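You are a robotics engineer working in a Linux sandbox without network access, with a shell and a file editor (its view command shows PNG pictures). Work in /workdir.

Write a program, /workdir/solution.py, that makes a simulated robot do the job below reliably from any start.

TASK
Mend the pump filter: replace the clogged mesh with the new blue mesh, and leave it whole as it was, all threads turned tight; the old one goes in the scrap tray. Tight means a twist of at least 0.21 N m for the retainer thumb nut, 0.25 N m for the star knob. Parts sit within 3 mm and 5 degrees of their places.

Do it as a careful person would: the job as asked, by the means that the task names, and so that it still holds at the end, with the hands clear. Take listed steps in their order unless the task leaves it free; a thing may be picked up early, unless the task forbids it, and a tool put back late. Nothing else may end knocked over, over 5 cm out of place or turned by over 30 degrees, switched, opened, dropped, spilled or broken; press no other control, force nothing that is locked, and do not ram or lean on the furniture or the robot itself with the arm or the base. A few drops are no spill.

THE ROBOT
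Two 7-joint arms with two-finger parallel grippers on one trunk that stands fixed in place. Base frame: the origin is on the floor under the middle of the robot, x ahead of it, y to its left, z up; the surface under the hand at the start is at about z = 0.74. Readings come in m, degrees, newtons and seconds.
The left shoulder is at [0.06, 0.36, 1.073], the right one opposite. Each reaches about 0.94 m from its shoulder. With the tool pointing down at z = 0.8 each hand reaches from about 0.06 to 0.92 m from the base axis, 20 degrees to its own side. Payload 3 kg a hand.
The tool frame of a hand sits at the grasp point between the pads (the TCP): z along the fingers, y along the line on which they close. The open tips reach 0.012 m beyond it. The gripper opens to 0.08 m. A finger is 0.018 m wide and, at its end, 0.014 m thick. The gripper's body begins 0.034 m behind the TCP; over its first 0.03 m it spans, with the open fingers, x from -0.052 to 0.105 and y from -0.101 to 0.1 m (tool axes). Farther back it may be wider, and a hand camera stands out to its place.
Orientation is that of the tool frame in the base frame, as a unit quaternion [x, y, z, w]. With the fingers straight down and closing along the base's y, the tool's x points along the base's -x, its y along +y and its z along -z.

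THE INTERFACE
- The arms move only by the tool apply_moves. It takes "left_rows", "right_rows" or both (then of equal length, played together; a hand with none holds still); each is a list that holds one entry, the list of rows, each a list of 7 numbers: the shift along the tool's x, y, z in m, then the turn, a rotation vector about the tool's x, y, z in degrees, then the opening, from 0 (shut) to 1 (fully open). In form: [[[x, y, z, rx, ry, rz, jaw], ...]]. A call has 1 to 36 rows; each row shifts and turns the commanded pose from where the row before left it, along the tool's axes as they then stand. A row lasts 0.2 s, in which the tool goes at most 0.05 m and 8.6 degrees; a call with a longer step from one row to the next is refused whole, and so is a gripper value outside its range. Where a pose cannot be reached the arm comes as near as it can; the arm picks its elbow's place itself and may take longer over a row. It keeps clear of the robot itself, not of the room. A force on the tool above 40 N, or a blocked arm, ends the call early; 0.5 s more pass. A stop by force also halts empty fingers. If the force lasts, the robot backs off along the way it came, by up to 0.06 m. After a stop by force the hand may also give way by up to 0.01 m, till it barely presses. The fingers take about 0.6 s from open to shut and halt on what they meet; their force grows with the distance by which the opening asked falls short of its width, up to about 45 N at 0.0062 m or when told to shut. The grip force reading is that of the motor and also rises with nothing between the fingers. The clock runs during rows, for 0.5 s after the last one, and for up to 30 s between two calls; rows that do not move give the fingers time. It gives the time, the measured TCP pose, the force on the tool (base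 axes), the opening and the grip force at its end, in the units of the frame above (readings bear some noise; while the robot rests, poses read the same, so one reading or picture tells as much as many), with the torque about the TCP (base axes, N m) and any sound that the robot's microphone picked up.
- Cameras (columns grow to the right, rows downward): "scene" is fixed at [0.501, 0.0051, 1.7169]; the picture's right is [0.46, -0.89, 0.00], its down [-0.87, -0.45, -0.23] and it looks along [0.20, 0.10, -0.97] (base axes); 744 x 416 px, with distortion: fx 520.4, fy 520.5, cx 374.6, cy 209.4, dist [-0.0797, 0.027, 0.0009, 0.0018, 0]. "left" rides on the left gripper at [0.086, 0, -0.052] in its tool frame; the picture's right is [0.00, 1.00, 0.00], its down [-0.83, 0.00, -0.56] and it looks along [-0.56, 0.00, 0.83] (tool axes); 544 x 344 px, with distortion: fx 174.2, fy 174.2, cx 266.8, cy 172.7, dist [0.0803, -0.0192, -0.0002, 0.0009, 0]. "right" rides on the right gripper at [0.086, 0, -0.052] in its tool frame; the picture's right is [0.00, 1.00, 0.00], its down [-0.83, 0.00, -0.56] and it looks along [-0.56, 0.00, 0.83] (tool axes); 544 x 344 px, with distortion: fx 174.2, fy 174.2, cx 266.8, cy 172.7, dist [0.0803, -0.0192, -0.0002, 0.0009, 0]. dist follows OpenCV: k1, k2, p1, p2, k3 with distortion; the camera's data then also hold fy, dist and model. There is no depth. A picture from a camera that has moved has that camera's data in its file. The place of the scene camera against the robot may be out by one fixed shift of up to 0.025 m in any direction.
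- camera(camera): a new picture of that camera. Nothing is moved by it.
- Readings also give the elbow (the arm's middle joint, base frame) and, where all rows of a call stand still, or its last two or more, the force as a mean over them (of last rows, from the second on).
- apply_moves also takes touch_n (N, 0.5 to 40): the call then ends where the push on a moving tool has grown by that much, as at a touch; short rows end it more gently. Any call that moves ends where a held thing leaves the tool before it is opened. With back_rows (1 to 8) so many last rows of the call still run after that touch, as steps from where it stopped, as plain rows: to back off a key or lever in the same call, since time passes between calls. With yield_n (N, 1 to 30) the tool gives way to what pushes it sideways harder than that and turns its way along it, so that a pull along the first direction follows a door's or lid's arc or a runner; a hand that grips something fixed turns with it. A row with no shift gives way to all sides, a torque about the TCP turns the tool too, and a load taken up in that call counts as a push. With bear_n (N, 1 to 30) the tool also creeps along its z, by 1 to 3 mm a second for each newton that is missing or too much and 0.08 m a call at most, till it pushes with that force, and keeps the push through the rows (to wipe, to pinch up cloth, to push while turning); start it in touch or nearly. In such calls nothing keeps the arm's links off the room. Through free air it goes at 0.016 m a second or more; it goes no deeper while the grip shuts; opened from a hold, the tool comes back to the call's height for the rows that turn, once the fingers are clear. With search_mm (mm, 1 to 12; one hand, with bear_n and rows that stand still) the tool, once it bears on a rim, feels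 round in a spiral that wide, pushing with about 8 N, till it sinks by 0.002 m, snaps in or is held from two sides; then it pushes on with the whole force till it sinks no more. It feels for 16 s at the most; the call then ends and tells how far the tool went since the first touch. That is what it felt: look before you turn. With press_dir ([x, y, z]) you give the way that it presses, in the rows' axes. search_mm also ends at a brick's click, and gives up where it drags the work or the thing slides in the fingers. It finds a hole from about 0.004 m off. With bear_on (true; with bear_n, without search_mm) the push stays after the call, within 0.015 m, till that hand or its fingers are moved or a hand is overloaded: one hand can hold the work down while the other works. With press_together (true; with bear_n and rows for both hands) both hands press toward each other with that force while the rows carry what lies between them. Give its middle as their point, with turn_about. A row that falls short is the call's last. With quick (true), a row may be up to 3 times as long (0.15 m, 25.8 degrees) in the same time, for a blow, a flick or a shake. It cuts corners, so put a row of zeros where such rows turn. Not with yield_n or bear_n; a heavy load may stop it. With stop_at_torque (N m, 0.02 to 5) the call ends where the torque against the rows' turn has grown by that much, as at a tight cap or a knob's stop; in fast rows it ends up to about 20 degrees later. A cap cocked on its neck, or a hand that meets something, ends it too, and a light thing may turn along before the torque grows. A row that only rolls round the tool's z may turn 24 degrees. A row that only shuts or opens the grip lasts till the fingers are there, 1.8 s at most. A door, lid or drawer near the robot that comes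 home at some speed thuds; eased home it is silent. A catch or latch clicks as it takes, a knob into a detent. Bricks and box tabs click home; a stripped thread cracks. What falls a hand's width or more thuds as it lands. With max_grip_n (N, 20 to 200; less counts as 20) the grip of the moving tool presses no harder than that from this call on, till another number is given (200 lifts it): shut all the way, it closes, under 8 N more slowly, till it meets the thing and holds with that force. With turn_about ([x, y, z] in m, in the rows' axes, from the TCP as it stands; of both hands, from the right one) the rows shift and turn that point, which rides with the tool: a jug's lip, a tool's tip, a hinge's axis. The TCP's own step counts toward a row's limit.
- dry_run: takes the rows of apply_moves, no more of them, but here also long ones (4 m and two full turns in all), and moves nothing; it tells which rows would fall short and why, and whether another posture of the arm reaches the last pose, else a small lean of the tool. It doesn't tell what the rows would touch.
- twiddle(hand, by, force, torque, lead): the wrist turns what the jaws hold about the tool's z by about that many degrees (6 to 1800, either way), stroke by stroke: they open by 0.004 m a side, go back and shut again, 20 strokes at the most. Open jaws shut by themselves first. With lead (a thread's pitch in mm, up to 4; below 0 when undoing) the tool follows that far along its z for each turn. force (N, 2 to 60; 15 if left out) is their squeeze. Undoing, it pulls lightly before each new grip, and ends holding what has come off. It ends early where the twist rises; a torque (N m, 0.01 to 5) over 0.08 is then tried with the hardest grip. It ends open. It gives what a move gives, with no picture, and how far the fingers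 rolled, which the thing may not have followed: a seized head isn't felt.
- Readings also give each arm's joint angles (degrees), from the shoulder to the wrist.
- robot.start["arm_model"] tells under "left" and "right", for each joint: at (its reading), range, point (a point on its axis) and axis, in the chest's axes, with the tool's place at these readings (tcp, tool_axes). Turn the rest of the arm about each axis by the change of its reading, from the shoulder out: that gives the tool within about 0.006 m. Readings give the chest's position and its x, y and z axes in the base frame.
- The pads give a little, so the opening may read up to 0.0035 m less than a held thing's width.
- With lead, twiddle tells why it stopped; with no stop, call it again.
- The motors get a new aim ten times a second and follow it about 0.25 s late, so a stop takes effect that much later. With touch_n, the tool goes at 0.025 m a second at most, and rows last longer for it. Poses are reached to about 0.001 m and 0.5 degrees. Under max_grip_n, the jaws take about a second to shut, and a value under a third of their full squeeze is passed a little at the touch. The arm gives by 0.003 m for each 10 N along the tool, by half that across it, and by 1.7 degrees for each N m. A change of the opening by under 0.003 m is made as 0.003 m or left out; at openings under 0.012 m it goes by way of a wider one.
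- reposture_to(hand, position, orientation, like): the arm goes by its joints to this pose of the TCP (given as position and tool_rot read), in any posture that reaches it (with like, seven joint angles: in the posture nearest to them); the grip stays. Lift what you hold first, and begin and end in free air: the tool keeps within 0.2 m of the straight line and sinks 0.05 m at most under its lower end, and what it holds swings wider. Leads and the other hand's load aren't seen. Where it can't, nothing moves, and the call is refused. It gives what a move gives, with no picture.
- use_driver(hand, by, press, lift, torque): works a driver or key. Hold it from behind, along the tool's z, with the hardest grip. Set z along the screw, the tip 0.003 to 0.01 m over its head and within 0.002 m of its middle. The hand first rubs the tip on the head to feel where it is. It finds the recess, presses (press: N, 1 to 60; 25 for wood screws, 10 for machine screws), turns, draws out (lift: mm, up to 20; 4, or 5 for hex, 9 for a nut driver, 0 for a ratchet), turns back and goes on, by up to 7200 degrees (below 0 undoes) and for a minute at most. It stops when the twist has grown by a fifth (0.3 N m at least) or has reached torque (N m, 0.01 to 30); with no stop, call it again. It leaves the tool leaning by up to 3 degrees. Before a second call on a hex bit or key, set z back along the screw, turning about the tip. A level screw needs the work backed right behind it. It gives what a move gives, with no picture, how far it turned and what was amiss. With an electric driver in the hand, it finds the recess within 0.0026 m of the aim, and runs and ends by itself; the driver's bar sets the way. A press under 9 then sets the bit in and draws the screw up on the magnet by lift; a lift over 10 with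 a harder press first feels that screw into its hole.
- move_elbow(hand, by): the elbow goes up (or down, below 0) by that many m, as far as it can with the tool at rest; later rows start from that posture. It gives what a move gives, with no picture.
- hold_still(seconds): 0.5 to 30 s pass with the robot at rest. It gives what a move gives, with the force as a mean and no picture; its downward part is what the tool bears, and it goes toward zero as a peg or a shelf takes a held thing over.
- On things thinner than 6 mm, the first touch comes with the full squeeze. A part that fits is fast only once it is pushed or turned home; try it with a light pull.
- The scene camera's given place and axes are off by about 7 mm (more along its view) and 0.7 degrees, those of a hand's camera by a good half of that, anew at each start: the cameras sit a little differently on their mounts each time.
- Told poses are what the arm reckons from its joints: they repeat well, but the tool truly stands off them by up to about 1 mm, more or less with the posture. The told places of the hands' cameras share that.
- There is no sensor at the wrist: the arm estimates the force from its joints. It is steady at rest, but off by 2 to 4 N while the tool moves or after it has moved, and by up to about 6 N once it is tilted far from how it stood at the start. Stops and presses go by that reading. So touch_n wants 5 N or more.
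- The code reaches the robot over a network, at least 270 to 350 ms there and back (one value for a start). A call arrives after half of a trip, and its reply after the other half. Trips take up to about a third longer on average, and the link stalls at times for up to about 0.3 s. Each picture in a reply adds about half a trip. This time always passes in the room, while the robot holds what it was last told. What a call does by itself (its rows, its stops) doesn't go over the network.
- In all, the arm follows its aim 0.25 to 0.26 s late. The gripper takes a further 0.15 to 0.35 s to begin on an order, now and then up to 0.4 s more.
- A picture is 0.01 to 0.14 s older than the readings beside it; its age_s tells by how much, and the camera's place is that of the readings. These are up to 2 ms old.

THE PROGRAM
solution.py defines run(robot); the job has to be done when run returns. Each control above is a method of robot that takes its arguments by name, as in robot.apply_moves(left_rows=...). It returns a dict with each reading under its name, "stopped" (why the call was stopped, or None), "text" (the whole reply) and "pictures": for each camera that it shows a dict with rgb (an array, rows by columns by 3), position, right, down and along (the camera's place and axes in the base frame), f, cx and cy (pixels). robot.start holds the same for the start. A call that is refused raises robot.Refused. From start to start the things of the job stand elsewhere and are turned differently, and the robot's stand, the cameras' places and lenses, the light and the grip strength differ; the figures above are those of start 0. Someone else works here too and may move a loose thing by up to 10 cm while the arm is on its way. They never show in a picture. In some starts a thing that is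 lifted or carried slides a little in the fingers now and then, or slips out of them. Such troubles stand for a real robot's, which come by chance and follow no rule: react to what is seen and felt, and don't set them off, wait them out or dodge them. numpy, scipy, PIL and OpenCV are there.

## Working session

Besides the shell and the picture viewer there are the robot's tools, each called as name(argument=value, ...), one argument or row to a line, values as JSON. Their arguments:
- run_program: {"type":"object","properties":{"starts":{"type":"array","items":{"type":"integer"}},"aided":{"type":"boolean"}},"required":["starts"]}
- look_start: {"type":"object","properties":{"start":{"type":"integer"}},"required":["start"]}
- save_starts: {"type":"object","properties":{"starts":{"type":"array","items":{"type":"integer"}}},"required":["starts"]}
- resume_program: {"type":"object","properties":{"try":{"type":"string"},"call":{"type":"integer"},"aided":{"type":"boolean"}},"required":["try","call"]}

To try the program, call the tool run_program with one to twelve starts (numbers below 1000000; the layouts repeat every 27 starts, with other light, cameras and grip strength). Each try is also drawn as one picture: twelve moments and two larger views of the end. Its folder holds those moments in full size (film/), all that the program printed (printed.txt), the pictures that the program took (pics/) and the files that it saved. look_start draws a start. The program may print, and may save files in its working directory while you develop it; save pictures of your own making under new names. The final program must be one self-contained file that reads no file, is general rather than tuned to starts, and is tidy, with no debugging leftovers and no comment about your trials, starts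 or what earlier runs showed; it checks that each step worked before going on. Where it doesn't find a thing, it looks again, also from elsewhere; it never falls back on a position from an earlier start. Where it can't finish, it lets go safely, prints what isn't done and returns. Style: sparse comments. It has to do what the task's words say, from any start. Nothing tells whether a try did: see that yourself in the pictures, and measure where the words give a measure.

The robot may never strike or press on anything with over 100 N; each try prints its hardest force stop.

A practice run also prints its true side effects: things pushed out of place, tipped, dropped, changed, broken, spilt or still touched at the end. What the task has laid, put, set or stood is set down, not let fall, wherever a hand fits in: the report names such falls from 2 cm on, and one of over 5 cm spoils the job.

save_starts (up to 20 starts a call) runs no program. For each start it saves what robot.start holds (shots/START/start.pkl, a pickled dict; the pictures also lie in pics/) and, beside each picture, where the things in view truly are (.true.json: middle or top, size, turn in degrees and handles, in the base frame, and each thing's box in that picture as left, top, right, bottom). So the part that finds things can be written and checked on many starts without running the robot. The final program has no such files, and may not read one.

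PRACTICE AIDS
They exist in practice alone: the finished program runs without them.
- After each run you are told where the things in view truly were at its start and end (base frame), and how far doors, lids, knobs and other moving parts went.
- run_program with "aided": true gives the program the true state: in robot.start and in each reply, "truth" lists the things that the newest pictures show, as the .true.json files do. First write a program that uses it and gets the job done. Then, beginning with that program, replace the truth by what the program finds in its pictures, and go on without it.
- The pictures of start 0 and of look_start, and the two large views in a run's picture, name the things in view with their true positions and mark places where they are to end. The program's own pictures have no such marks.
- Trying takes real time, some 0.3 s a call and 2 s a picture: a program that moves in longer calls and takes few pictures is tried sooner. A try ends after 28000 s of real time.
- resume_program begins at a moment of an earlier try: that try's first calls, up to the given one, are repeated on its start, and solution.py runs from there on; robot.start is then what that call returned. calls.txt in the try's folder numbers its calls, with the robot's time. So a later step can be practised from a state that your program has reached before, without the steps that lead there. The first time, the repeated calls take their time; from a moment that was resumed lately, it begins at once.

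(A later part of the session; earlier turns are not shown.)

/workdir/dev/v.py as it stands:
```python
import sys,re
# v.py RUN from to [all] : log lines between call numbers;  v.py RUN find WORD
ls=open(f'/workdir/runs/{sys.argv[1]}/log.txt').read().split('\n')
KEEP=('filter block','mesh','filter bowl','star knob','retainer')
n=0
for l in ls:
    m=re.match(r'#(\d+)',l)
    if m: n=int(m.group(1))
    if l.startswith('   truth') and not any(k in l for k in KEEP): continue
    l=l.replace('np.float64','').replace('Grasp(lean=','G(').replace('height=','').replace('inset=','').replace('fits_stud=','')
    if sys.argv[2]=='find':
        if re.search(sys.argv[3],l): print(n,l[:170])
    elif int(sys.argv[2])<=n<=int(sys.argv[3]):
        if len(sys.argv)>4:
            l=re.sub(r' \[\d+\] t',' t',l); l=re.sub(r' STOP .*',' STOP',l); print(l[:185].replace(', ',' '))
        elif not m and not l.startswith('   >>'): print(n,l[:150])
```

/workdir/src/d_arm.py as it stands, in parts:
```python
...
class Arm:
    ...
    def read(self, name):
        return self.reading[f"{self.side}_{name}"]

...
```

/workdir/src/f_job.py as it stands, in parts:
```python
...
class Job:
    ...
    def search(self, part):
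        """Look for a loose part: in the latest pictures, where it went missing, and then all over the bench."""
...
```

```bash
cd /workdir; python3 dev/v.py 010_start8 find 'MISHAP|unscrewed' | head; python3 dev/v.py 010_start18 find 'MISHAP|unscrewed' | head -8;  python3 dev/v.py 010_start21 find 'MISHAP|unscrewed' | head -8; for s in 0 1 2 4 5 13 16 19 26; do echo $s $(grep -h unscrewed runs/010_start$s/log.txt); done
```

```text
58 unscrewed after 8
106 unscrewed after 5
109 @ MISHAP thumb nut stopped in row 14 (right hand): the force on the tool passed its limit at 43 N (the readings are from after the stop); the commanded pose is now the me
110 @ MISHAP thumb nut stopped in row 6 (right hand): the force on the tool passed its limit at 41 N (the readings are from after the stop); the commanded pose is now the mea
195 @ MISHAP retainer the block was not found
229 @ MISHAP retainer the block was not found
263 @ MISHAP retainer the block was not found
298 @ MISHAP retainer the block was not found
332 @ MISHAP retainer the block was not found
366 @ MISHAP retainer the block was not found
52 unscrewed after 7
55 @ MISHAP star knob stopped in row 13 (right hand): the force on the tool passed its limit at 51 N (the readings are from after the stop); the commanded pose is now the me
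56 @ MISHAP star knob stopped in row 4 (right hand): the force on the tool passed its limit at 66 N (the readings are from after the stop); the commanded pose is now the mea
57 @ MISHAP star knob stopped in row 6 (right hand): the force on the tool passed its limit at 47 N (the readings are from after the stop); the commanded pose is now the mea
136 @ MISHAP star knob the star knob was not found
192 @ MISHAP star knob the star knob was not found
217 unscrewed after 5
284 unscrewed after 8
58 unscrewed after 8
124 unscrewed after 8
251 @ MISHAP thumb nut the thumb nut does not come tight
307 @ MISHAP thumb nut stopped in row 4 (right hand): the held thing left the tool; the commanded pose is now the measured one
368 @ MISHAP thumb nut stopped in row 8 (right hand): the held thing left the tool; the commanded pose is now the measured one
423 @ MISHAP thumb nut stopped in row 11 (right hand): the held thing left the tool; the commanded pose is now the measured one
479 @ MISHAP thumb nut stopped in row 3 (right hand): the held thing left the tool; the commanded pose is now the measured one
534 @ MISHAP thumb nut stopped in row 13 (right hand): the held thing left the tool; the commanded pose is now the measured one
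0 unscrewed after 8 unscrewed after 8
1 unscrewed after 8 unscrewed after 8
2 unscrewed after 8 unscrewed after 8
4 unscrewed after 8 unscrewed after 8
5 unscrewed after 8 unscrewed after 8
13 unscrewed after 8 unscrewed after 8
16 unscrewed after 8 unscrewed after 8 unscrewed after 6 unscrewed after 7
19 unscrewed after 8 unscrewed after 8
26 unscrewed after 8 unscrewed after 8
```

```bash
cd /workdir; python3 dev/v.py 010_start8 100 109 a; echo; python3 dev/v.py 010_start18 40 55 a
```

```text
#100 t 229.5 1 rows r max_grip_n=35 p [0.7694 0.0094 0.8734] tilt 0.2 F [-0.5 0.9 1.2] Tz -0.12 w 0.0266 g 32.7 q [13 71 96] 
#101 t 232.9 13 rows r  p [0.7695 0.0095 0.8745] tilt 0.3 F [0.2 -0.2 1.0] Tz -0.1 w 0.0266 g 32.6 q [-25 73 -193] 
#102 t 237.2 14 rows r  p [0.7691 0.0099 0.8741] tilt 0.2 F [-0.5 -0.7 0.8] Tz -0.27 w 0.0415 g 0.1 q [16 71 96] 
#103 t 238.2 1 rows r  p [0.7693 0.0096 0.8743] tilt 0.2 F [-0.7 -0.5 0.8] Tz -0.31 w 0.0415 g 0.0 q [15 71 96] 
#104 t 240.1 1 rows r max_grip_n=35 p [0.7693 0.0095 0.8742] tilt 0.2 F [-1.0 0.3 1.1] Tz -0.27 w 0.0266 g 33.3 q [15 71 96] 
#105 t 243.5 13 rows r  p [0.7696 0.0096 0.8752] tilt 0.3 F [1.1 3.8 -0.3] Tz -0.23 w 0.0266 g 33.3 q [-24 72 -194] 
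#106 t 245.2 4 rows r touch_n=7 p [0.7693 0.0093 0.8755] tilt 0.3 F [0.7 2.9 -6.8] Tz -0.21 w 0.0266 g 33.7 q [-24 73 -194] 
unscrewed after 5
#107 t 247.6 4 rows r touch_n=25 p [0.7693 0.0089 0.8922] tilt 0.1 F [-0.9 1.6 -16.8] Tz 0.02 w 0.0266 g 33.1 q [-23 74 -193] 
#108 t 250.0 3 rows r  p [0.7695 0.0087 0.9219] tilt 0.1 F [-2.5 0.3 -16.0] Tz 0.1 w 0.0266 g 33.1 q [-23 77 -194] 
#109 t 253.6 27 rows r  p [0.8066 -0.1789 0.8887] tilt 1.7 F [-0.4 -3.4 -16.8] Tz 0.08 w 0.0271 g 36.1 q [-10 60 -130] STOP
   >> stopped in row 14 (right hand): the force on the tool passed its limit at 43 N (the readings are from after the stop); the commanded pose is now the measured one
@ MISHAP thumb nut stopped in row 14 (right hand): the force on the tool passed its limit at 43 N (the readings are from after the stop); the commanded pose is now the measured one

#40 t 90.6 4 rows r touch_n=7 p [0.797 -0.1345 0.9004] tilt 0.1 F [3.5 1.7 0.0] Tz 0.11 w 0.0401 g 31.0 q [-30 68 -188] STOP
#41 t 91.7 1 rows r  p [0.797 -0.1345 0.9004] tilt 0.3 F [7.3 1.5 0.3] Tz 0.08 w 0.0401 g 30.8 q [-30 68 -188] 
#42 t 96.1 14 rows r  p [0.7966 -0.134 0.9001] tilt 0.3 F [0.8 1.1 -1.2] Tz -0.05 w 0.0553 g 0.0 q [12 65 95] 
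#43 t 97.2 1 rows r  p [0.7961 -0.1342 0.9] tilt 0.3 F [0.5 1.0 -0.6] Tz -0.04 w 0.0553 g 0.0 q [12 65 94] 
#44 t 99.0 1 rows r max_grip_n=35 p [0.796 -0.1342 0.9] tilt 0.3 F [0.8 1.0 -0.6] Tz -0.01 w 0.0401 g 31.1 q [12 64 94] 
#45 t 102.4 13 rows r  p [0.7968 -0.1347 0.9007] tilt 0.2 F [4.4 -0.7 -1.8] Tz 0.08 w 0.0401 g 30.9 q [-30 68 -188] 
#46 t 104.2 4 rows r touch_n=7 p [0.7964 -0.1355 0.9009] tilt 0.4 F [2.1 -2.4 -2.1] Tz 0.08 w 0.0401 g 31.7 q [-30 68 -189] STOP
#47 t 105.3 1 rows r  p [0.7964 -0.1355 0.9008] tilt 0.4 F [1.6 -2.0 -0.9] Tz 0.11 w 0.0401 g 31.8 q [-30 68 -188] 
#48 t 109.3 14 rows r  p [0.7956 -0.1341 0.8994] tilt 0.3 F [1.9 0.8 -1.4] Tz 0.08 w 0.0553 g 0.0 q [12 65 95] 
#49 t 110.3 1 rows r  p [0.7956 -0.1343 0.8999] tilt 0.1 F [1.6 0.9 -1.5] Tz 0.07 w 0.0553 g 0.1 q [12 65 95] 
#50 t 112.0 1 rows r max_grip_n=35 p [0.7951 -0.1344 0.8998] tilt 0.1 F [-2.1 -0.6 -0.9] Tz 0.11 w 0.0401 g 31.8 q [12 65 95] 
#51 t 115.4 13 rows r  p [0.7971 -0.1352 0.9005] tilt 0.1 F [4.7 -0.9 -1.0] Tz 0.01 w 0.0401 g 31.7 q [-30 68 -188] 
#52 t 117.1 4 rows r touch_n=7 p [0.7968 -0.1353 0.9006] tilt 0.2 F [5.4 0.9 -6.9] Tz 0.02 w 0.0401 g 31.7 q [-30 68 -188] 
unscrewed after 7
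#53 t 118.7 4 rows r touch_n=25 p [0.7956 -0.1344 0.9173] tilt 0.2 F [0.9 1.7 -19.8] Tz -0.07 w 0.0401 g 31.8 q [-29 69 -188] 
#54 t 120.5 1 rows r  p [0.7956 -0.1333 0.9227] tilt 0.1 F [0.4 1.2 -21.6] Tz -0.06 w 0.0401 g 32.0 q [-29 70 -188] 
#55 t 123.9 26 rows r  p [0.7805 -0.2507 0.9072] tilt 2.9 F [0.9 5.0 -16.6] Tz 0.1 w 0.0403 g 32.9 q [-18 54 -123] STOP
   >> stopped in row 13 (right hand): the force on the tool passed its limit at 51 N (the readings are from after the stop); the commanded pose is now the measured one
@ MISHAP star knob stopped in row 13 (right hand): the force on the tool passed its limit at 51 N (the readings are from after the stop); the commanded pose is now the measured one
```

```bash
cd /workdir; for s in 0 1 2 4 5 13 19 26; do echo == $s; grep -h 'touch_n=7 ' runs/010_start$s/log.txt | grep ' [34] rows' | head -8 | sed 's/.*touch_n=7 p//; s/Tz.*STOP.*/STOP/; s/Tz.*//; s/tilt ... //' | tr -d ',' | awk '{printf "%s %s %s | ", $3, $7, $8}'; echo; done
```

```text
== 0
0.9005] -0.5] STOP | 0.9] -2.0] STOP | 0.901] -1.4] STOP | 0.9086] -0.6]  | 0.8754] 1.3] STOP | 0.8759] -1.7] STOP | 0.877] 0.0] STOP | 0.8834] -2.5]  | 
== 1
0.9008] 0.5] STOP | 0.9002] -1.1] STOP | 0.9004] 1.6] STOP | 0.9083] 0.6]  | 0.8757] -1.2] STOP | 0.8759] -1.3] STOP | 0.8771] -0.7] STOP | 0.8838] -1.0]  | 
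== 2
0.9011] -2.3] STOP | 0.9001] -0.1] STOP | 0.9011] -0.6] STOP | 0.9079] -1.0]  | 0.8761] -1.2] STOP | 0.8767] -1.8] STOP | 0.877] -1.3] STOP | 0.884] -2.4]  | 
== 4
0.9009] -0.4] STOP | 0.9001] -1.3] STOP | 0.9001] 1.5] STOP | 0.9074] 0.0]  | 0.876] 1.8] STOP | 0.8755] 1.3] STOP | 0.8767] -0.7] STOP | 0.8847] 1.0]  | 
== 5
0.9008] -1.4] STOP | 0.8998] 0.3] STOP | 0.9013] -1.1] STOP | 0.9078] -1.0]  | 0.8752] -1.3] STOP | 0.8761] -0.8] STOP | 0.8773] -0.3] STOP | 0.8843] -3.2]  | 
== 13
0.9007] -3.1] STOP | 0.9002] -0.8] STOP | 0.9007] -1.2] STOP | 0.9078] -1.2]  | 0.8757] -0.8] STOP | 0.8759] -1.6] STOP | 0.8768] -0.7] STOP | 0.884] -1.1]  | 
== 19
0.9] 2.7] STOP | 0.8999] -0.5] STOP | 0.9012] 2.6] STOP | 0.9085] -1.0]  | 0.8763] 2.7] STOP | 0.8754] 1.7] STOP | 0.8769] 3.0] STOP | 0.8851] 1.0]  | 
== 26
0.9007] 0.2] STOP | 0.8997] 0.9] STOP | 0.9006] 0.3] STOP | 0.9077] -1.6]  | 0.8753] 0.1] STOP | 0.876] -1.3] STOP | 0.8768] 0.8] STOP | 0.8842] -0.2]  | 
```

```bash
cd /workdir; python3 dev/v.py 010_start21 222 256 a | cut -c1-165
```

```text
#222 t 482.4 13 rows r touch_n=6.5 p [0.6924 0.0365 0.8772] tilt 0.3 F [-1.7 -1.7 2.1] Tz 0.07 w 0.0266 g 27.8 q [-36 63 -184] STOP
#223 t 484.0 6 rows r touch_n=6.5 p [0.6924 0.0365 0.8772] tilt 0.1 F [-2.0 -1.2 1.9] Tz 0.08 w 0.0266 g 27.8 q [-36 63 -184] STOP
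put on stud thumb nut height 7.7
#224 t 487.4 13 rows r stop_at_torque=0.3 p [0.6922 0.0367 0.8763] tilt 0.1 F [3.2 -1.6 -1.3] Tz 0.07 w 0.0266 g 28.3 q [10 58 96] 
stroke 5.2 left height over seat 6.8 False
#225 t 491.6 14 rows r  p [0.6912 0.0362 0.8759] tilt 0.4 F [-1.4 -2.7 0.4] Tz -0.04 w 0.0416 g 0.1 q [-36 63 -184] 
#226 t 492.6 1 rows r  p [0.6914 0.0362 0.8761] tilt 0.3 F [-1.4 -2.9 0.4] Tz -0.01 w 0.0416 g 0.2 q [-36 63 -184] 
#227 t 494.8 1 rows r max_grip_n=35 p [0.6918 0.0361 0.876] tilt 0.4 F [-1.0 -2.7 0.4] Tz 0.0 w 0.0266 g 28.5 q [-36 63 -184] 
#228 t 498.6 13 rows r stop_at_torque=0.3 p [0.6925 0.0358 0.8752] tilt 0.1 F [1.2 -3.1 3.6] Tz 0.06 w 0.0266 g 27.6 q [10 58 95] 
stroke 4.3 left height over seat 5.7 False
#229 t 502.4 14 rows r  p [0.6915 0.0361 0.8744] tilt 0.1 F [-1.0 -1.1 -0.9] Tz 0.02 w 0.0416 g 0.0 q [-36 63 -184] 
#230 t 503.4 1 rows r  p [0.6916 0.0362 0.8746] tilt 0.3 F [-0.4 -1.4 -0.6] Tz 0.02 w 0.0416 g 0.1 q [-36 63 -184] 
#231 t 505.5 1 rows r max_grip_n=35 p [0.692 0.0359 0.8747] tilt 0.3 F [-0.9 -1.3 -0.6] Tz 0.01 w 0.0267 g 28.9 q [-36 63 -184] 
#232 t 508.9 13 rows r stop_at_torque=0.3 p [0.6926 0.0361 0.8736] tilt 0.2 F [1.9 -3.2 -2.2] Tz -0.01 w 0.0267 g 27.9 q [10 57 96] 
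stroke 3.5 left height over seat 4.1 False
#233 t 512.8 14 rows r  p [0.6916 0.0369 0.8733] tilt 0.5 F [0.1 -0.5 0.0] Tz 0.02 w 0.0407 g 0.0 q [-36 63 -184] 
#234 t 513.8 1 rows r  p [0.6915 0.0365 0.8731] tilt 0.3 F [0.1 -0.6 0.3] Tz 0.01 w 0.0407 g 0.1 q [-36 63 -184] 
#235 t 516.1 1 rows r max_grip_n=35 p [0.6917 0.0359 0.873] tilt 0.3 F [0.2 -0.6 0.2] Tz 0.0 w 0.0267 g 27.9 q [-36 63 -184] 
#236 t 519.5 13 rows r stop_at_torque=0.3 p [0.6926 0.0357 0.8719] tilt 0.2 F [0.3 -1.1 -0.5] Tz -0.08 w 0.0267 g 28.3 q [10 57 95] 
stroke 2.7 left height over seat 2.4 False
#237 t 523.5 14 rows r  p [0.6911 0.0367 0.8717] tilt 0.3 F [-0.5 -2.9 1.1] Tz -0.06 w 0.0417 g 0.0 q [-36 63 -184] 
#238 t 524.4 1 rows r  p [0.6911 0.0364 0.8718] tilt 0.3 F [0.1 -2.7 0.9] Tz -0.05 w 0.0417 g 0.0 q [-36 63 -184] 
#239 t 526.5 1 rows r max_grip_n=35 p [0.6919 0.0359 0.8718] tilt 0.3 F [-0.3 -2.1 1.0] Tz -0.04 w 0.0267 g 28.0 q [-36 63 -184] 
#240 t 530.7 13 rows r stop_at_torque=0.3 p [0.6929 0.0359 0.8709] tilt 0.0 F [2.9 -0.7 0.9] Tz -0.03 w 0.0267 g 27.8 q [10 57 95] 
stroke 1.8 left height over seat 1.4 False
#241 t 534.7 14 rows r  p [0.6918 0.0369 0.8704] tilt 0.3 F [-0.6 -0.2 0.9] Tz -0.01 w 0.0407 g 0.2 q [-36 63 -184] 
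#242 t 535.7 1 rows r  p [0.6914 0.036 0.8706] tilt 0.2 F [-0.2 0.1 1.4] Tz 0.01 w 0.0407 g 0.1 q [-36 63 -183] 
#243 t 537.8 1 rows r max_grip_n=35 p [0.6918 0.0356 0.8706] tilt 0.3 F [0.3 0.5 1.5] Tz 0.02 w 0.0267 g 27.9 q [-36 63 -183] 
#244 t 541.6 13 rows r stop_at_torque=0.3 p [0.6925 0.0357 0.8694] tilt 0.1 F [2.5 -2.7 -0.4] Tz -0.11 w 0.0267 g 27.9 q [10 57 95] 
stroke 1.0 left height over seat -0.1 False
#245 t 545.6 14 rows r  p [0.6919 0.0362 0.8693] tilt 0.3 F [0.6 -0.9 -0.2] Tz -0.03 w 0.0407 g 0.0 q [-36 62 -184] 
#246 t 546.6 1 rows r  p [0.6919 0.0362 0.8691] tilt 0.3 F [0.4 -1.1 -0.8] Tz -0.05 w 0.0407 g 0.1 q [-36 62 -183] 
#247 t 548.2 1 rows r max_grip_n=35 p [0.6921 0.0361 0.8691] tilt 0.3 F [0.5 -1.5 -1.2] Tz -0.06 w 0.0267 g 31.7 q [-36 62 -183] 
#248 t 608.6 twiddle r by=900 force=25 torque=0.36 lead=1.25 p [0.6922 0.0365 0.8682] tilt 0.1 F [-1.6 -0.2 -0.1] Tz 0.02 w 0.0421 g 0.1 q [9 57 95] 
   >> fingers rolled: 900.0
   >> strokes: 7
twiddle None height over seat -1.3
#249 t 668.7 twiddle r by=900 force=25 torque=0.36 lead=1.25 p [0.6921 0.0379 0.8681] tilt 0.1 F [-0.7 -0.1 -0.6] Tz 0.0 w 0.042 g 0.1 q [11 57 104] 
   >> fingers rolled: 730.0
   >> strokes: 6
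twiddle None height over seat -1.4
#250 t 731.1 twiddle r by=900 force=25 torque=0.36 lead=1.25 p [0.6926 0.0363 0.8682] tilt 0.1 F [-0.4 -0.9 -0.6] Tz 0.01 w 0.0419 g 0.0 q [-9 57 -10] 
   >> fingers rolled: 599.0
   >> strokes: 6
twiddle None height over seat -1.3
#251 t 803.5 twiddle r by=900 force=25 torque=0.36 lead=1.25 p [0.6927 0.0365 0.8698] tilt 0.7 F [-0.4 -1.5 -0.7] Tz -0.04 w 0.0419 g 0.0 q [-3 58 22] 
   >> fingers rolled: 636.0
   >> strokes: 9
twiddle None height over seat 0.3
@ MISHAP thumb nut the thumb nut does not come tight
#252 t 805.0 1 rows r  p [0.6927 0.0365 0.8698] tilt 0.7 F [-0.4 -1.6 -0.8] Tz -0.04 w 0.0617 g 0.1 q [-3 58 22] 
#253 t 806.7 4 rows r  p [0.6914 0.0366 0.9437] tilt 0.1 F [-2.5 -0.6 1.1] Tz -0.08 w 0.0617 g 0.0 q [-3 64 26] 
#254 picture right
   truth pump filter block [0.693 0.036 0.817] yaw -42.0 tilt 0
   truth retainer thumb nut [0.693 0.036 0.862] yaw -119.0 tilt 0
#255 t 809.7 5 rows r  p [0.6904 0.0377 0.944] tilt 0.2 F [-0.8 -3.1 -0.6] Tz 0.02 w 0.0617 g 0.1 q [-14 65 -58] 
#256 picture right
block [0.6915 0.0366] -41.3 score 0.94 moved 0.3
on stud thumb nut 0.4 mm over seat [-0.0061  0.1138] score 0.80
@ bring thumb nut stud [0.6915 0.0366 0.862 ]
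@ plan right G(0 0.0075 0 True) [0.6915 0.0366 0.8695] [ 0.626  -0.2104  0.7625] bench
```

```bash
cd /workdir; python3 dev/v.py 010_start16 find 'MISHAP|put on stud|after search|in hand star|hover|@ plan|truth star' | tail -50 | cut -c1-140
```

```text
176 @ plan right G(0, 0.022, 0.0, False) [ 0.8229 -0.3622  0.799 ] [ 0.8365 -0.3085  0.799 ] bench
187 @ plan right G(42, 0.018, 0.003, True) [ 0.8359 -0.3067  0.7972] [ 0.7974 -0.0758  0.8362] stud
192 hover block [1.0451 0.4145] score 0.90
194 put on stud blue mesh height -0.0
203 @ plan right G(0, 0.0108, 0, True) [ 0.8385 -0.4913  0.764 ] [ 0.7992 -0.0753  0.8608] stud
208 hover block [-0.0374 -0.022 ] score 0.93
211 put on stud retainer height 24.3
213 after search retainer height 0.4
222 @ plan right G(0, 0.0075, 0, True) [ 0.728  -0.2208  0.7544] [ 0.7993 -0.0751  0.8695] stud
227 hover block [-0.3935 -0.6763] score 0.89
230 put on stud thumb nut height 38.0
233 after search thumb nut height 7.0
268 @ plan right G(-12, 0.032, 0, True) [ 0.7362 -0.4396  0.8294] [ 0.7998 -0.0747  0.8625] stud
273 hover block [ 0.2909 -0.0236] score 0.94
275 put on stud bowl height 0.6
284 @ plan right G(0, 0.0052, 0, True) [ 0.78   -0.2087  0.7545] [ 0.7998 -0.0747  0.8947] stud
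289    truth star knob [0.801, -0.074, 0.917] yaw 146.0 tilt 0
289 in hand star knob [ 0.7996 -0.0751  0.9157]
289 hover block [-0.3145 -0.7476] score 0.88
292 put on stud star knob height 13.5
295 after search star knob height 5.5
319 @ MISHAP star knob the fingers missed the star knob
322    truth star knob [0.799, -0.074, 0.89] yaw 146.0 tilt 0
324 @ plan right G(0, 0.0052, 0, True) [ 0.8006 -0.0741  0.8947] [ 0.8189 -0.3122  0.7627] bench
327 @ MISHAP star knob the fingers missed the star knob
332 @ plan right G(0, 0.0052, 0, True) [ 0.8007 -0.0738  0.8947] [ 0.8189 -0.3122  0.7627] bench
363    truth star knob [0.819, -0.312, 0.789] yaw -86.0 tilt 0
363 in hand star knob [ 0.8186 -0.3119  0.7881]
367    truth star knob [0.819, -0.312, 0.757] yaw -86.0 tilt 0
369 @ plan right G(0, 0.0052, 0, True) [ 0.8203 -0.3115  0.7625] [ 0.8007 -0.0738  0.8947] stud
374    truth star knob [0.801, -0.073, 0.916] yaw 107.0 tilt 0
374 in hand star knob [ 0.8007 -0.074   0.9169]
374 hover block [ 0.362  -1.2033] score 0.88
377 put on stud star knob height 13.8
380 after search star knob height 6.2
404 @ MISHAP star knob the fingers missed the star knob
407    truth star knob [0.8, -0.074, 0.89] yaw 107.0 tilt 0
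409 @ plan right G(0, 0.0052, 0, True) [ 0.8016 -0.0736  0.8947] [ 0.8189 -0.3122  0.7627] bench
412 @ MISHAP star knob the fingers missed the star knob
417 @ plan right G(0, 0.0052, 0, True) [ 0.8015 -0.0738  0.8947] [ 0.8189 -0.3122  0.7627] bench
454    truth star knob [0.82, -0.312, 0.788] yaw 175.0 tilt 0
454 in hand star knob [ 0.8191 -0.3126  0.7881]
458    truth star knob [0.82, -0.313, 0.757] yaw 175.0 tilt 0
460 @ plan right G(0, 0.0052, 0, True) [ 0.8218 -0.312   0.7625] [ 0.8015 -0.0738  0.8947] stud
465    truth star knob [0.802, -0.073, 0.917] yaw 2.0 tilt 0
465 in hand star knob [ 0.8014 -0.0743  0.9163]
465 hover block [ 0.4888 -1.217 ] score 0.86
468 put on stud star knob height 13.8
471 after search star knob height 5.7
499    truth star knob [0.8, -0.074, 0.889] yaw -23.0 tilt 0
```

```bash
cd /workdir; python3 dev/v.py 010_start16 313 328 a | cut -c1-150 | grep -v picture; python3 dev/v.py 010_start21 296 308 a | cut -c1-150 | tail -12; grep -h -A3 'twiddle r' runs/010_start{0,1,2,4,5,13,16,19,26}/log.txt | grep -E 'rolled|twiddle r' | sed 's/.*torque=\([.0-9]*\).* p \[.*, \([.0-9]*\)\] tilt.*/\1 \2/' | paste - - | cut -c1-60
```

```text
#313 t 836.1 14 rows r  p [0.7999 -0.0749 0.8939] tilt 0.1 F [1.8 0.0 2.7] Tz 0.06 w 0.0546 g 0.1 q [-31 73 -190] 
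#314 t 837.2 1 rows r  p [0.8 -0.0751 0.8942] tilt 0.1 F [1.7 0.2 2.9] Tz 0.07 w 0.0546 g 0.0 q [-31 73 -190] 
#315 t 839.5 1 rows r max_grip_n=35 p [0.7995 -0.0744 0.8939] tilt 0.1 F [-3.3 -1.6 3.6] Tz 0.02 w 0.0407 g 28.1 q [-31 73 -190] 
#316 t 843.4 13 rows r stop_at_torque=0.3 p [0.7995 -0.0741 0.8931] tilt 0.1 F [-2.3 4.8 1.4] Tz 0.03 w 0.0407 g 28.2 q [6 70 99] 
stroke 1.0 left height over seat -1.6 False
#317 t 847.5 14 rows r  p [0.8 -0.0747 0.8923] tilt 0.1 F [-0.9 1.9 1.4] Tz 0.05 w 0.0546 g 0.1 q [-31 73 -190] 
#318 t 848.6 1 rows r  p [0.7999 -0.0748 0.8923] tilt 0.1 F [-0.8 1.1 1.7] Tz 0.05 w 0.0546 g 0.2 q [-31 73 -190] 
#319 t 850.7 1 rows r max_grip_n=35 p [0.7999 -0.0749 0.8923] tilt 0.1 F [-0.6 1.1 1.8] Tz 0.05 w 0.0475 g 28.0 q [-31 73 -190] 
@ MISHAP star knob the fingers missed the star knob
#320 t 852.3 1 rows r  p [0.7999 -0.0749 0.8923] tilt 0.1 F [-0.7 1.1 1.7] Tz 0.05 w 0.0675 g 0.0 q [-31 73 -190] 
#321 t 854.0 4 rows r  p [0.7999 -0.0751 0.9407] tilt 0.1 F [-1.0 1.6 1.1] Tz -0.05 w 0.0675 g 0.0 q [-30 78 -191] 
   truth pump filter block [0.799 -0.074 0.817] yaw -121.0 tilt 0
   truth blue mesh [0.798 -0.074 0.816] yaw -119.0 tilt 0
   truth filter bowl [0.8 -0.074 0.831] yaw 64.0 tilt 0
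   truth star knob [0.799 -0.074 0.89] yaw 146.0 tilt 0
#323 t 856.4 5 rows r  p [0.7998 -0.0748 0.9409] tilt 0.3 F [0.7 0.1 1.7] Tz 0.05 w 0.0675 g 0.1 q [-19 77 -104] 
block [ 0.8006 -0.0741] 58.9 score 0.80 moved 1.0
on stud star knob 0.4 mm over seat [-0.2269  0.2683] score 0.84
@ bring star knob stud [ 0.8006 -0.0741  0.8895]
@ plan right G(0 0.0052 0 True) [ 0.8006 -0.0741  0.8947] [ 0.8189 -0.3122  0.7627] bench
#325 t 861.0 13 rows r  p [0.801 -0.0742 0.9155] tilt 0.1 F [0.8 0.3 2.1] Tz -0.06 w 0.0605 g 0.0 q [4 72 99] 
#326 t 862.9 5 rows r touch_n=8 p [0.8011 -0.0743 0.8911] tilt 0.1 F [2.5 1.1 4.1] Tz 0.23 w 0.0605 g 0.1 q [4 70 99] 
#327 t 864.7 1 rows r max_grip_n=35 p [0.8002 -0.0743 0.891] tilt 0.1 F [-0.9 0.4 4.1] Tz 0.22 w 0.0506 g 32.0 q [4 70 99] 
@ MISHAP star knob the fingers missed the star knob
#328 t 865.9 1 rows r  p [0.8014 -0.0741 0.8917] tilt 0.1 F [1.1 2.1 2.8] Tz 0.11 w 0.0704 g 0.2 q [4 70 99] 
#299 t 916.6 1 rows r max_grip_n=35 p [0.6922 0.0373 0.8781] tilt 0.1 F [4.7 1.8 1.0] Tz -0.05 w 0.0263 g 28.0 q [10 58 96] 
#300 t 920.0 13 rows r  p [0.6919 0.0357 0.8799] tilt 0.1 F [1.6 -4.1 0.8] Tz -0.37 w 0.0265 g 24.8 q [-36 63 -183] 
#301 t 921.8 4 rows r touch_n=7 p [0.6919 0.0357 0.8799] tilt 0.3 F [0.6 -2.3 0.7] Tz -0.22 w 0.0263 g 27.9 q [-36 63 -184] STOP
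#302 t 922.8 1 rows r  p [0.6919 0.0358 0.8799] tilt 0.3 F [1.0 -4.0 1.7] Tz -0.24 w 0.0263 g 27.9 q [-36 63 -183] 
#303 t 926.8 14 rows r  p [0.691 0.0372 0.8787] tilt 0.1 F [-1.7 -2.5 -2.2] Tz 0.01 w 0.0413 g 0.0 q [10 58 96] 
#304 t 927.8 1 rows r  p [0.6913 0.0371 0.8792] tilt 0.2 F [-1.8 -1.2 -2.8] Tz 0.0 w 0.0413 g 0.0 q [10 58 95] 
#305 t 930.0 1 rows r max_grip_n=35 p [0.6919 0.037 0.8795] tilt 0.3 F [3.0 1.5 -1.7] Tz -0.04 w 0.0263 g 27.8 q [9 58 96] 
#306 t 933.4 13 rows r  p [0.6922 0.0363 0.8803] tilt 0.2 F [0.7 -2.7 1.0] Tz -0.15 w 0.0265 g 24.4 q [-36 64 -184] 
#307 t 934.8 4 rows r touch_n=7 p [0.6913 0.037 0.8862] tilt 0.1 F [0.4 -1.6 1.4] Tz -0.09 w 0.0211 g 0.0 q [-35 64 -184] STOP
   >> stopped in row 4 (right hand): the held thing left the tool; the commanded pose is now the measured one
@ MISHAP thumb nut stopped in row 4 (right hand): the held thing left the tool; the commanded pose is now the measured one
#308 t 936.1 1 rows r  p [0.6914 0.0371 0.8862] tilt 0.0 F [0.6 -1.4 1.1] Tz -0.09 w 0.0462 g 0.1 q [-35 64 -184] 
0.36 0.8699	   >> fingers rolled: 900.0
0.36 0.8675	   >> fingers rolled: 827.0
0.36 0.8675	   >> fingers rolled: 469.0
0.36 0.8676	   >> fingers rolled: 2.0
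0.4 0.8961	   >> fingers rolled: 900.0
0.4 0.895	   >> fingers rolled: 900.0
0.4 0.8949	   >> fingers rolled: 21.0
0.36 0.8673	   >> fingers rolled: 546.0
0.4 0.8926	   >> fingers rolled: 364.0
0.36 0.8707	   >> fingers rolled: 900.0
0.36 0.8672	   >> fingers rolled: 900.0
0.36 0.8664	   >> fingers rolled: 187.0
0.4 0.8954	   >> fingers rolled: 900.0
0.4 0.8924	   >> fingers rolled: 801.0
0.36 0.868	   >> fingers rolled: 456.0
0.36 0.8679	   >> fingers rolled: 680.0
0.4 0.8975	   >> fingers rolled: 900.0
0.4 0.8943	   >> fingers rolled: 900.0
0.4 0.8935	   >> fingers rolled: 348.0
0.36 0.8674	   >> fingers rolled: 867.0
0.4 0.8945	   >> fingers rolled: 750.0
0.36 0.8681	   >> fingers rolled: 900.0
0.36 0.8683	   >> fingers rolled: 168.0
0.4 0.8936	   >> fingers rolled: 354.0
0.36 0.8696	   >> fingers rolled: 861.0
0.4 0.893	   >> fingers rolled: 365.0
0.36 0.8681	   >> fingers rolled: 778.0
0.4 0.8929	   >> fingers rolled: 384.0
```

```bash
cd /workdir; for s in 0 1 2 4 5 13 16 19 21 26; do echo -n "$s: "; grep -hE '^(put on stud|after search)' runs/010_start$s/log.txt | sed 's/put on stud //; s/after search [a-z ]* height/ ->/; s/ height//; s/thumb //; s/star //; s/blue //' | tr '\n' ';'; echo; done; for s in 0 1 2 4 5 13 16 19 21 26; do echo -n "$s: "; grep -hE '^hover' runs/010_start$s/log.txt | python3 -c "
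import sys,re
print(*['(%.1f %.1f)%s'%(*map(float,re.search(r'\[(.*)\]',l)[1].split()),l.split()[-1][1:]) for l in sys.stdin])"; done; grep -h '^mount' runs/010_start*/log.txt
```

```text
0: mesh 0.5;retainer 0.5;nut 15.9; -> 8.2;bowl -0.9;knob 12.4; -> 5.2;
1: mesh -0.8;retainer 0.2;nut 7.6;bowl 0.2;knob 17.6; -> 9.8;
2: mesh 0.5;retainer -0.1;nut 6.4;bowl 0.2;knob 6.2;
4: mesh -0.5;retainer 0.1;nut 12.6; -> 12.5;bowl 0.3;
5: mesh 0.1;retainer 0.4;nut 7.5;bowl -0.8;knob 6.3;
13: mesh -0.2;retainer 0.1;nut 7.3;bowl 0.3;knob 13.6; -> 5.6;
16: mesh -0.0;retainer 24.3; -> 0.4;nut 38.0; -> 7.0;bowl 0.6;knob 13.5; -> 5.5;knob 13.8; -> 6.2;knob 13.8; -> 5.7;
19: mesh 0.6;retainer 0.1;nut 6.5;bowl 1.0;knob 13.1; -> 5.2;
21: mesh -0.0;retainer 0.2;nut 7.7;
26: mesh 1.4;retainer 0.0;nut 40.7; -> 9.3;bowl 0.8;knob 13.4; -> 5.3;
0: (1.6 0.3).98 (0.0 0.6).94 (0.2 -0.8).93 (0.2 -0.8).95 (0.3 -0.7).89
1: (0.6 -0.9).00 (-0.2 -0.5).95 (0.1 -0.5).96 (0.7 -0.4).95 (0.2 0.1).94
2: (-1.0 0.2).93 (-0.3 -0.1).92 (0.2 0.6).90 (-0.5 -0.2).97 (-0.1 0.6).90
4: (1.1 0.3).00 (-0.0 0.5).98 (0.1 -0.6).95 (-0.0 -0.7).99
5: (-0.8 0.9).00 (-0.0 -0.1).92 (0.3 0.2).96 (-0.1 0.2).93 (0.1 -0.1).89
13: (-0.1 -0.3).97 (0.0 -0.0).93 (-0.1 0.0).96 (-0.4 -0.0).95 (-0.1 -0.3).93
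16: (1.0 0.4).90 (-0.0 -0.0).93 (-0.4 -0.7).89 (0.3 -0.0).94 (-0.3 -0.7).88 (0.4 -1.2).88 (0.5 -1.2).86
19: (0.5 0.3).00 (0.1 -0.3).96 (0.3 -0.2).95 (0.4 -0.1).99 (-0.2 -0.7).95
21: (1.2 0.3).99 (0.1 0.3).95 (-0.3 0.3).90
26: (0.0 0.7).99 (0.1 0.5).97 (-0.7 -0.2).75 (-0.0 0.1).97 (-0.4 -0.4).73
mount right [ 1.2695 -0.2986 -4.3383] [1.0457 0.0251 0.0038]
mount right [-2.3502 -0.0191  7.6688] [ 0.0559 -0.0231  0.0927]
mount right [ 2.8976  0.6196 -0.8143] [-0.5107  0.0256 -0.0875]
mount right [-2.9181 -2.8786  2.1606] [-0.1954  0.339   0.3747]
mount right [ 2.8868 -6.4318  0.7785] [ 0.2896  0.222  -0.3228]
mount right [-3.0071 -0.0355  1.5066] [0.24   0.     0.2524]
mount right [ 1.7842  4.436  -4.2644] [-0.2846 -0.053   0.0325]
mount right [-0.3328  1.3619  5.8986] [ 0.2703 -0.2357 -0.1487]
mount right [-1.6603  1.2198  4.3531] [-0.0428  0.0634  0.24  ]
mount right [-0.8585  0.2876 -3.8242] [ 0.209  -0.1103  0.0016]
mount right [-4.9814 -1.3821 -2.9012] [-0.5821 -0.0824  0.0923]
mount right [-2.2999 -3.5535  5.2275] [-0.4023 -0.1499  0.3781]
```

```bash
cd /workdir; python3 - <<'E'
import re
for s in (0,1,2,4,5,13,16,19,21,26):
    out=[];cur=None
    for l in open(f'runs/010_start{s}/log.txt'):
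        if l.startswith('put on stud') and ('nut' in l or 'knob' in l): cur=[l.split()[4],0,'',0]; out.append(cur)
        if l.startswith('stroke '): cur[1]+=1; cur[2]='STOP' if 'True' in l else ''
        m=re.search(r'rolled: (\S+)',l)
        if m: cur[3]+=float(m[1])
    g=[float(m) for m in re.findall(r'max_grip_n=45 .* g (\S+)',open(f'runs/010_start{s}/log.txt').read())]
    print(s,[(c[0],c[1],c[2],c[3],c[1]*300+c[3]) for c in out],'grip45',g)
E
for s in 1 2 4; do n=$(python3 dev/v.py 010_start$s find 'MISHAP' | head -1 | cut -d' ' -f1); echo == $s $n; python3 dev/v.py 010_start$s $((n-2)) $((n)) a | cut -c1-150 | grep -v '>>'; python3 dev/v.py 010_start$s $((n+1)) $((n+16)) | cut -c1-170; done
```

```text
0 [('nut', 3, 'STOP', 2198.0, 3098.0), ('knob', 2, 'STOP', 1821.0, 2421.0)] grip45 [44.7, 45.0]
1 [('nut', 6, '', 546.0, 2346.0), ('knob', 6, '', 364.0, 2164.0)] grip45 [38.2, 38.1]
2 [('nut', 2, 'STOP', 1987.0, 2587.0), ('knob', 2, 'STOP', 1701.0, 2301.0)] grip45 [34.7, 35.3]
4 [('nut', 6, '', 456.0, 2256.0)] grip45 [45.8, 45.9]
5 [('nut', 6, 'STOP', 680.0, 2480.0), ('knob', 1, 'STOP', 2148.0, 2448.0)] grip45 [44.1, 44.4]
13 [('nut', 6, '', 867.0, 2667.0), ('knob', 5, 'STOP', 750.0, 2250.0)] grip45 [44.3, 45.3]
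16 [('nut', 6, '', 1068.0, 2868.0), ('knob', 6, '', 0, 1800), ('knob', 6, '', 0, 1800), ('knob', 6, '', 354.0, 2154.0)] grip45 [47.1, 47.4]
19 [('nut', 6, '', 861.0, 2661.0), ('knob', 6, '', 365.0, 2165.0)] grip45 [45.1, 45.5]
21 [('nut', 6, '', 2865.0, 4665.0)] grip45 [47.0]
26 [('nut', 6, '', 778.0, 2578.0), ('knob', 6, '', 384.0, 2184.0)] grip45 [40.0, 40.2]
== 1 144
#142 t 305.4 4 rows r touch_n=25 p [0.7846 -0.0574 0.8702] tilt 0.2 F [0.2 0.3 -0.1] Tz -0.19 w 0.0312 g 28.9 q [-28 68 -125] 
#143 t 307.2 5 rows r  p [0.7849 -0.0575 0.9222] tilt 0.2 F [0.0 -0.2 -0.5] Tz -0.24 w 0.0312 g 27.8 q [-27 73 -126] 
#144 t 310.5 11 rows r  p [0.8077 -0.1918 0.7858] tilt 0.1 F [-0.4 -0.2 0.9] Tz -0.14 w 0.0087 g 0.0 q [-25 57 -95] STOP
@ MISHAP retainer the retainer slipped out of the fingers
145 search retainer []
147    truth mesh retainer [0.805, -0.191, 0.745] yaw -88.0 tilt 0
149 search retainer [([0.804, -0.192, 0.745], 1, (0.92)), ([0.811, -0.104, 0.764], 0, (0.57)), ([0.775, -0.098, 0.797], 0, (0.56)), ([0.762, -0.072, 0.797
151 examine retainer [ 0.8038 -0.1922  0.745 ] [0. 0. 1.] scores [0.93 0.93 0.52 0.4 ]
153 examine retainer [ 0.8041 -0.1922  0.7451] [0. 0. 1.] scores [0.92 0.92 0.39 0.38]
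153 @ bring retainer bench [ 0.8041 -0.1922  0.7451]
157 block [ 0.7851 -0.058 ] -62.1 score 0.95 moved 0.2
157 on stud clogged mesh -0.7 mm over seat [-0.0094  0.2558] score 0.74
157 @ bring clogged mesh tray [ 0.7851 -0.058   0.816 ]
159 fixture tray [0.76  0.176] -87 0.84
== 2 180
#178 t 378.6 7 rows r touch_n=8 p [0.8397 -0.331 0.7965] tilt 42.1 F [-1.5 0.3 -0.4] Tz 0.06 w 0.0484 g 0.0 q [-48 -10 -132] 
#179 t 381.1 1 rows r max_grip_n=25 p [0.8397 -0.3308 0.796] tilt 42.1 F [-1.4 0.5 -0.9] Tz 0.07 w 0.0277 g 20.3 q [-48 -10 -132] 
#180 t 384.2 13 rows r  p [0.8249 -0.2426 0.9458] tilt 42.0 F [0.3 -0.3 -1.3] Tz 0.04 w 0.0 g 3.9 q [-50 4 -141] STOP
@ MISHAP blue mesh the blue mesh slipped out of the fingers
181 search blue mesh []
183    truth blue mesh [0.841, -0.244, 0.765] yaw 59.0 tilt 89
185 search blue mesh [([0.84, -0.243, 0.762], 0, (0.72)), ([0.784, -0.22, 0.762], 0, (0.38)), ([0.564, -0.136, 0.769], 1, (0.35)), ([0.55, -0.119, 0.769],
187 examine blue mesh [ 0.84   -0.2428  0.7621] [-0.8437  0.5368  0.    ] scores [0.77 0.78 0.4  0.39]
189 examine blue mesh [ 0.8401 -0.2437  0.7628] [-0.8453  0.5343  0.    ] scores [0.78 0.77 0.32 0.32]
189 @ bring blue mesh stud [ 0.8401 -0.2437  0.7628]
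189 @ plan right G(90, 0, 0.002, False) [ 0.8401 -0.2437  0.7648] [ 0.77  -0.024  0.756] bench
194    truth blue mesh [0.771, -0.023, 0.786] yaw 115.0 tilt 90
194 in hand blue mesh [ 0.7709 -0.0232  0.7849]
195 put down blue mesh height -2.2
== 4 61
#59 t 134.8 4 rows r touch_n=25 p [0.7365 -0.1202 0.9167] tilt 0.3 F [0.0 -1.2 1.0] Tz -0.18 w 0.0407 g 32.0 q [-36 63 -181] 
#60 t 135.9 1 rows r  p [0.7365 -0.1204 0.9216] tilt 0.2 F [-0.9 -0.9 -0.9] Tz -0.08 w 0.0407 g 31.5 q [-36 64 -182] 
#61 t 139.7 36 rows r  p [0.7302 -0.1834 0.9198] tilt 0.0 F [0.4 0.1 1.1] Tz -0.1 w 0.0207 g 0.0 q [-6 54 9] STOP
@ MISHAP star knob the star knob slipped out of the fingers
62 search star knob []
64    truth star knob [0.697, -0.274, 0.749] yaw 73.0 tilt 180
66 search star knob [([0.696, -0.274, 0.75], -1, (0.76)), ([0.696, -0.274, 0.749], 1, (0.72)), ([0.698, -0.157, 0.768], 0, (0.61)), ([0.708, -0.14, 0.769
68 examine star knob [ 0.6966 -0.2746  0.7494] [ 0.  0. -1.] scores [0.83 0.83 0.62 0.61]
70 examine star knob [ 0.6964 -0.2743  0.7492] [ 0.  0. -1.] scores [0.83 0.83 0.59 0.52]
70 @ bring star knob bench [ 0.6964 -0.2743  0.7492]
74 block [ 0.7364 -0.1202] -63.0 score 0.94 moved 0.2
74 on stud bowl 0.1 mm over seat [-0.2506  0.6736] score 0.61
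74 @ bring bowl bench [ 0.7364 -0.1202  0.8305]
74 @ plan right G(0, 0.032, 0, True) [ 0.7364 -0.1202  0.8625] [ 0.7081 -0.4478  0.8295] bench
```

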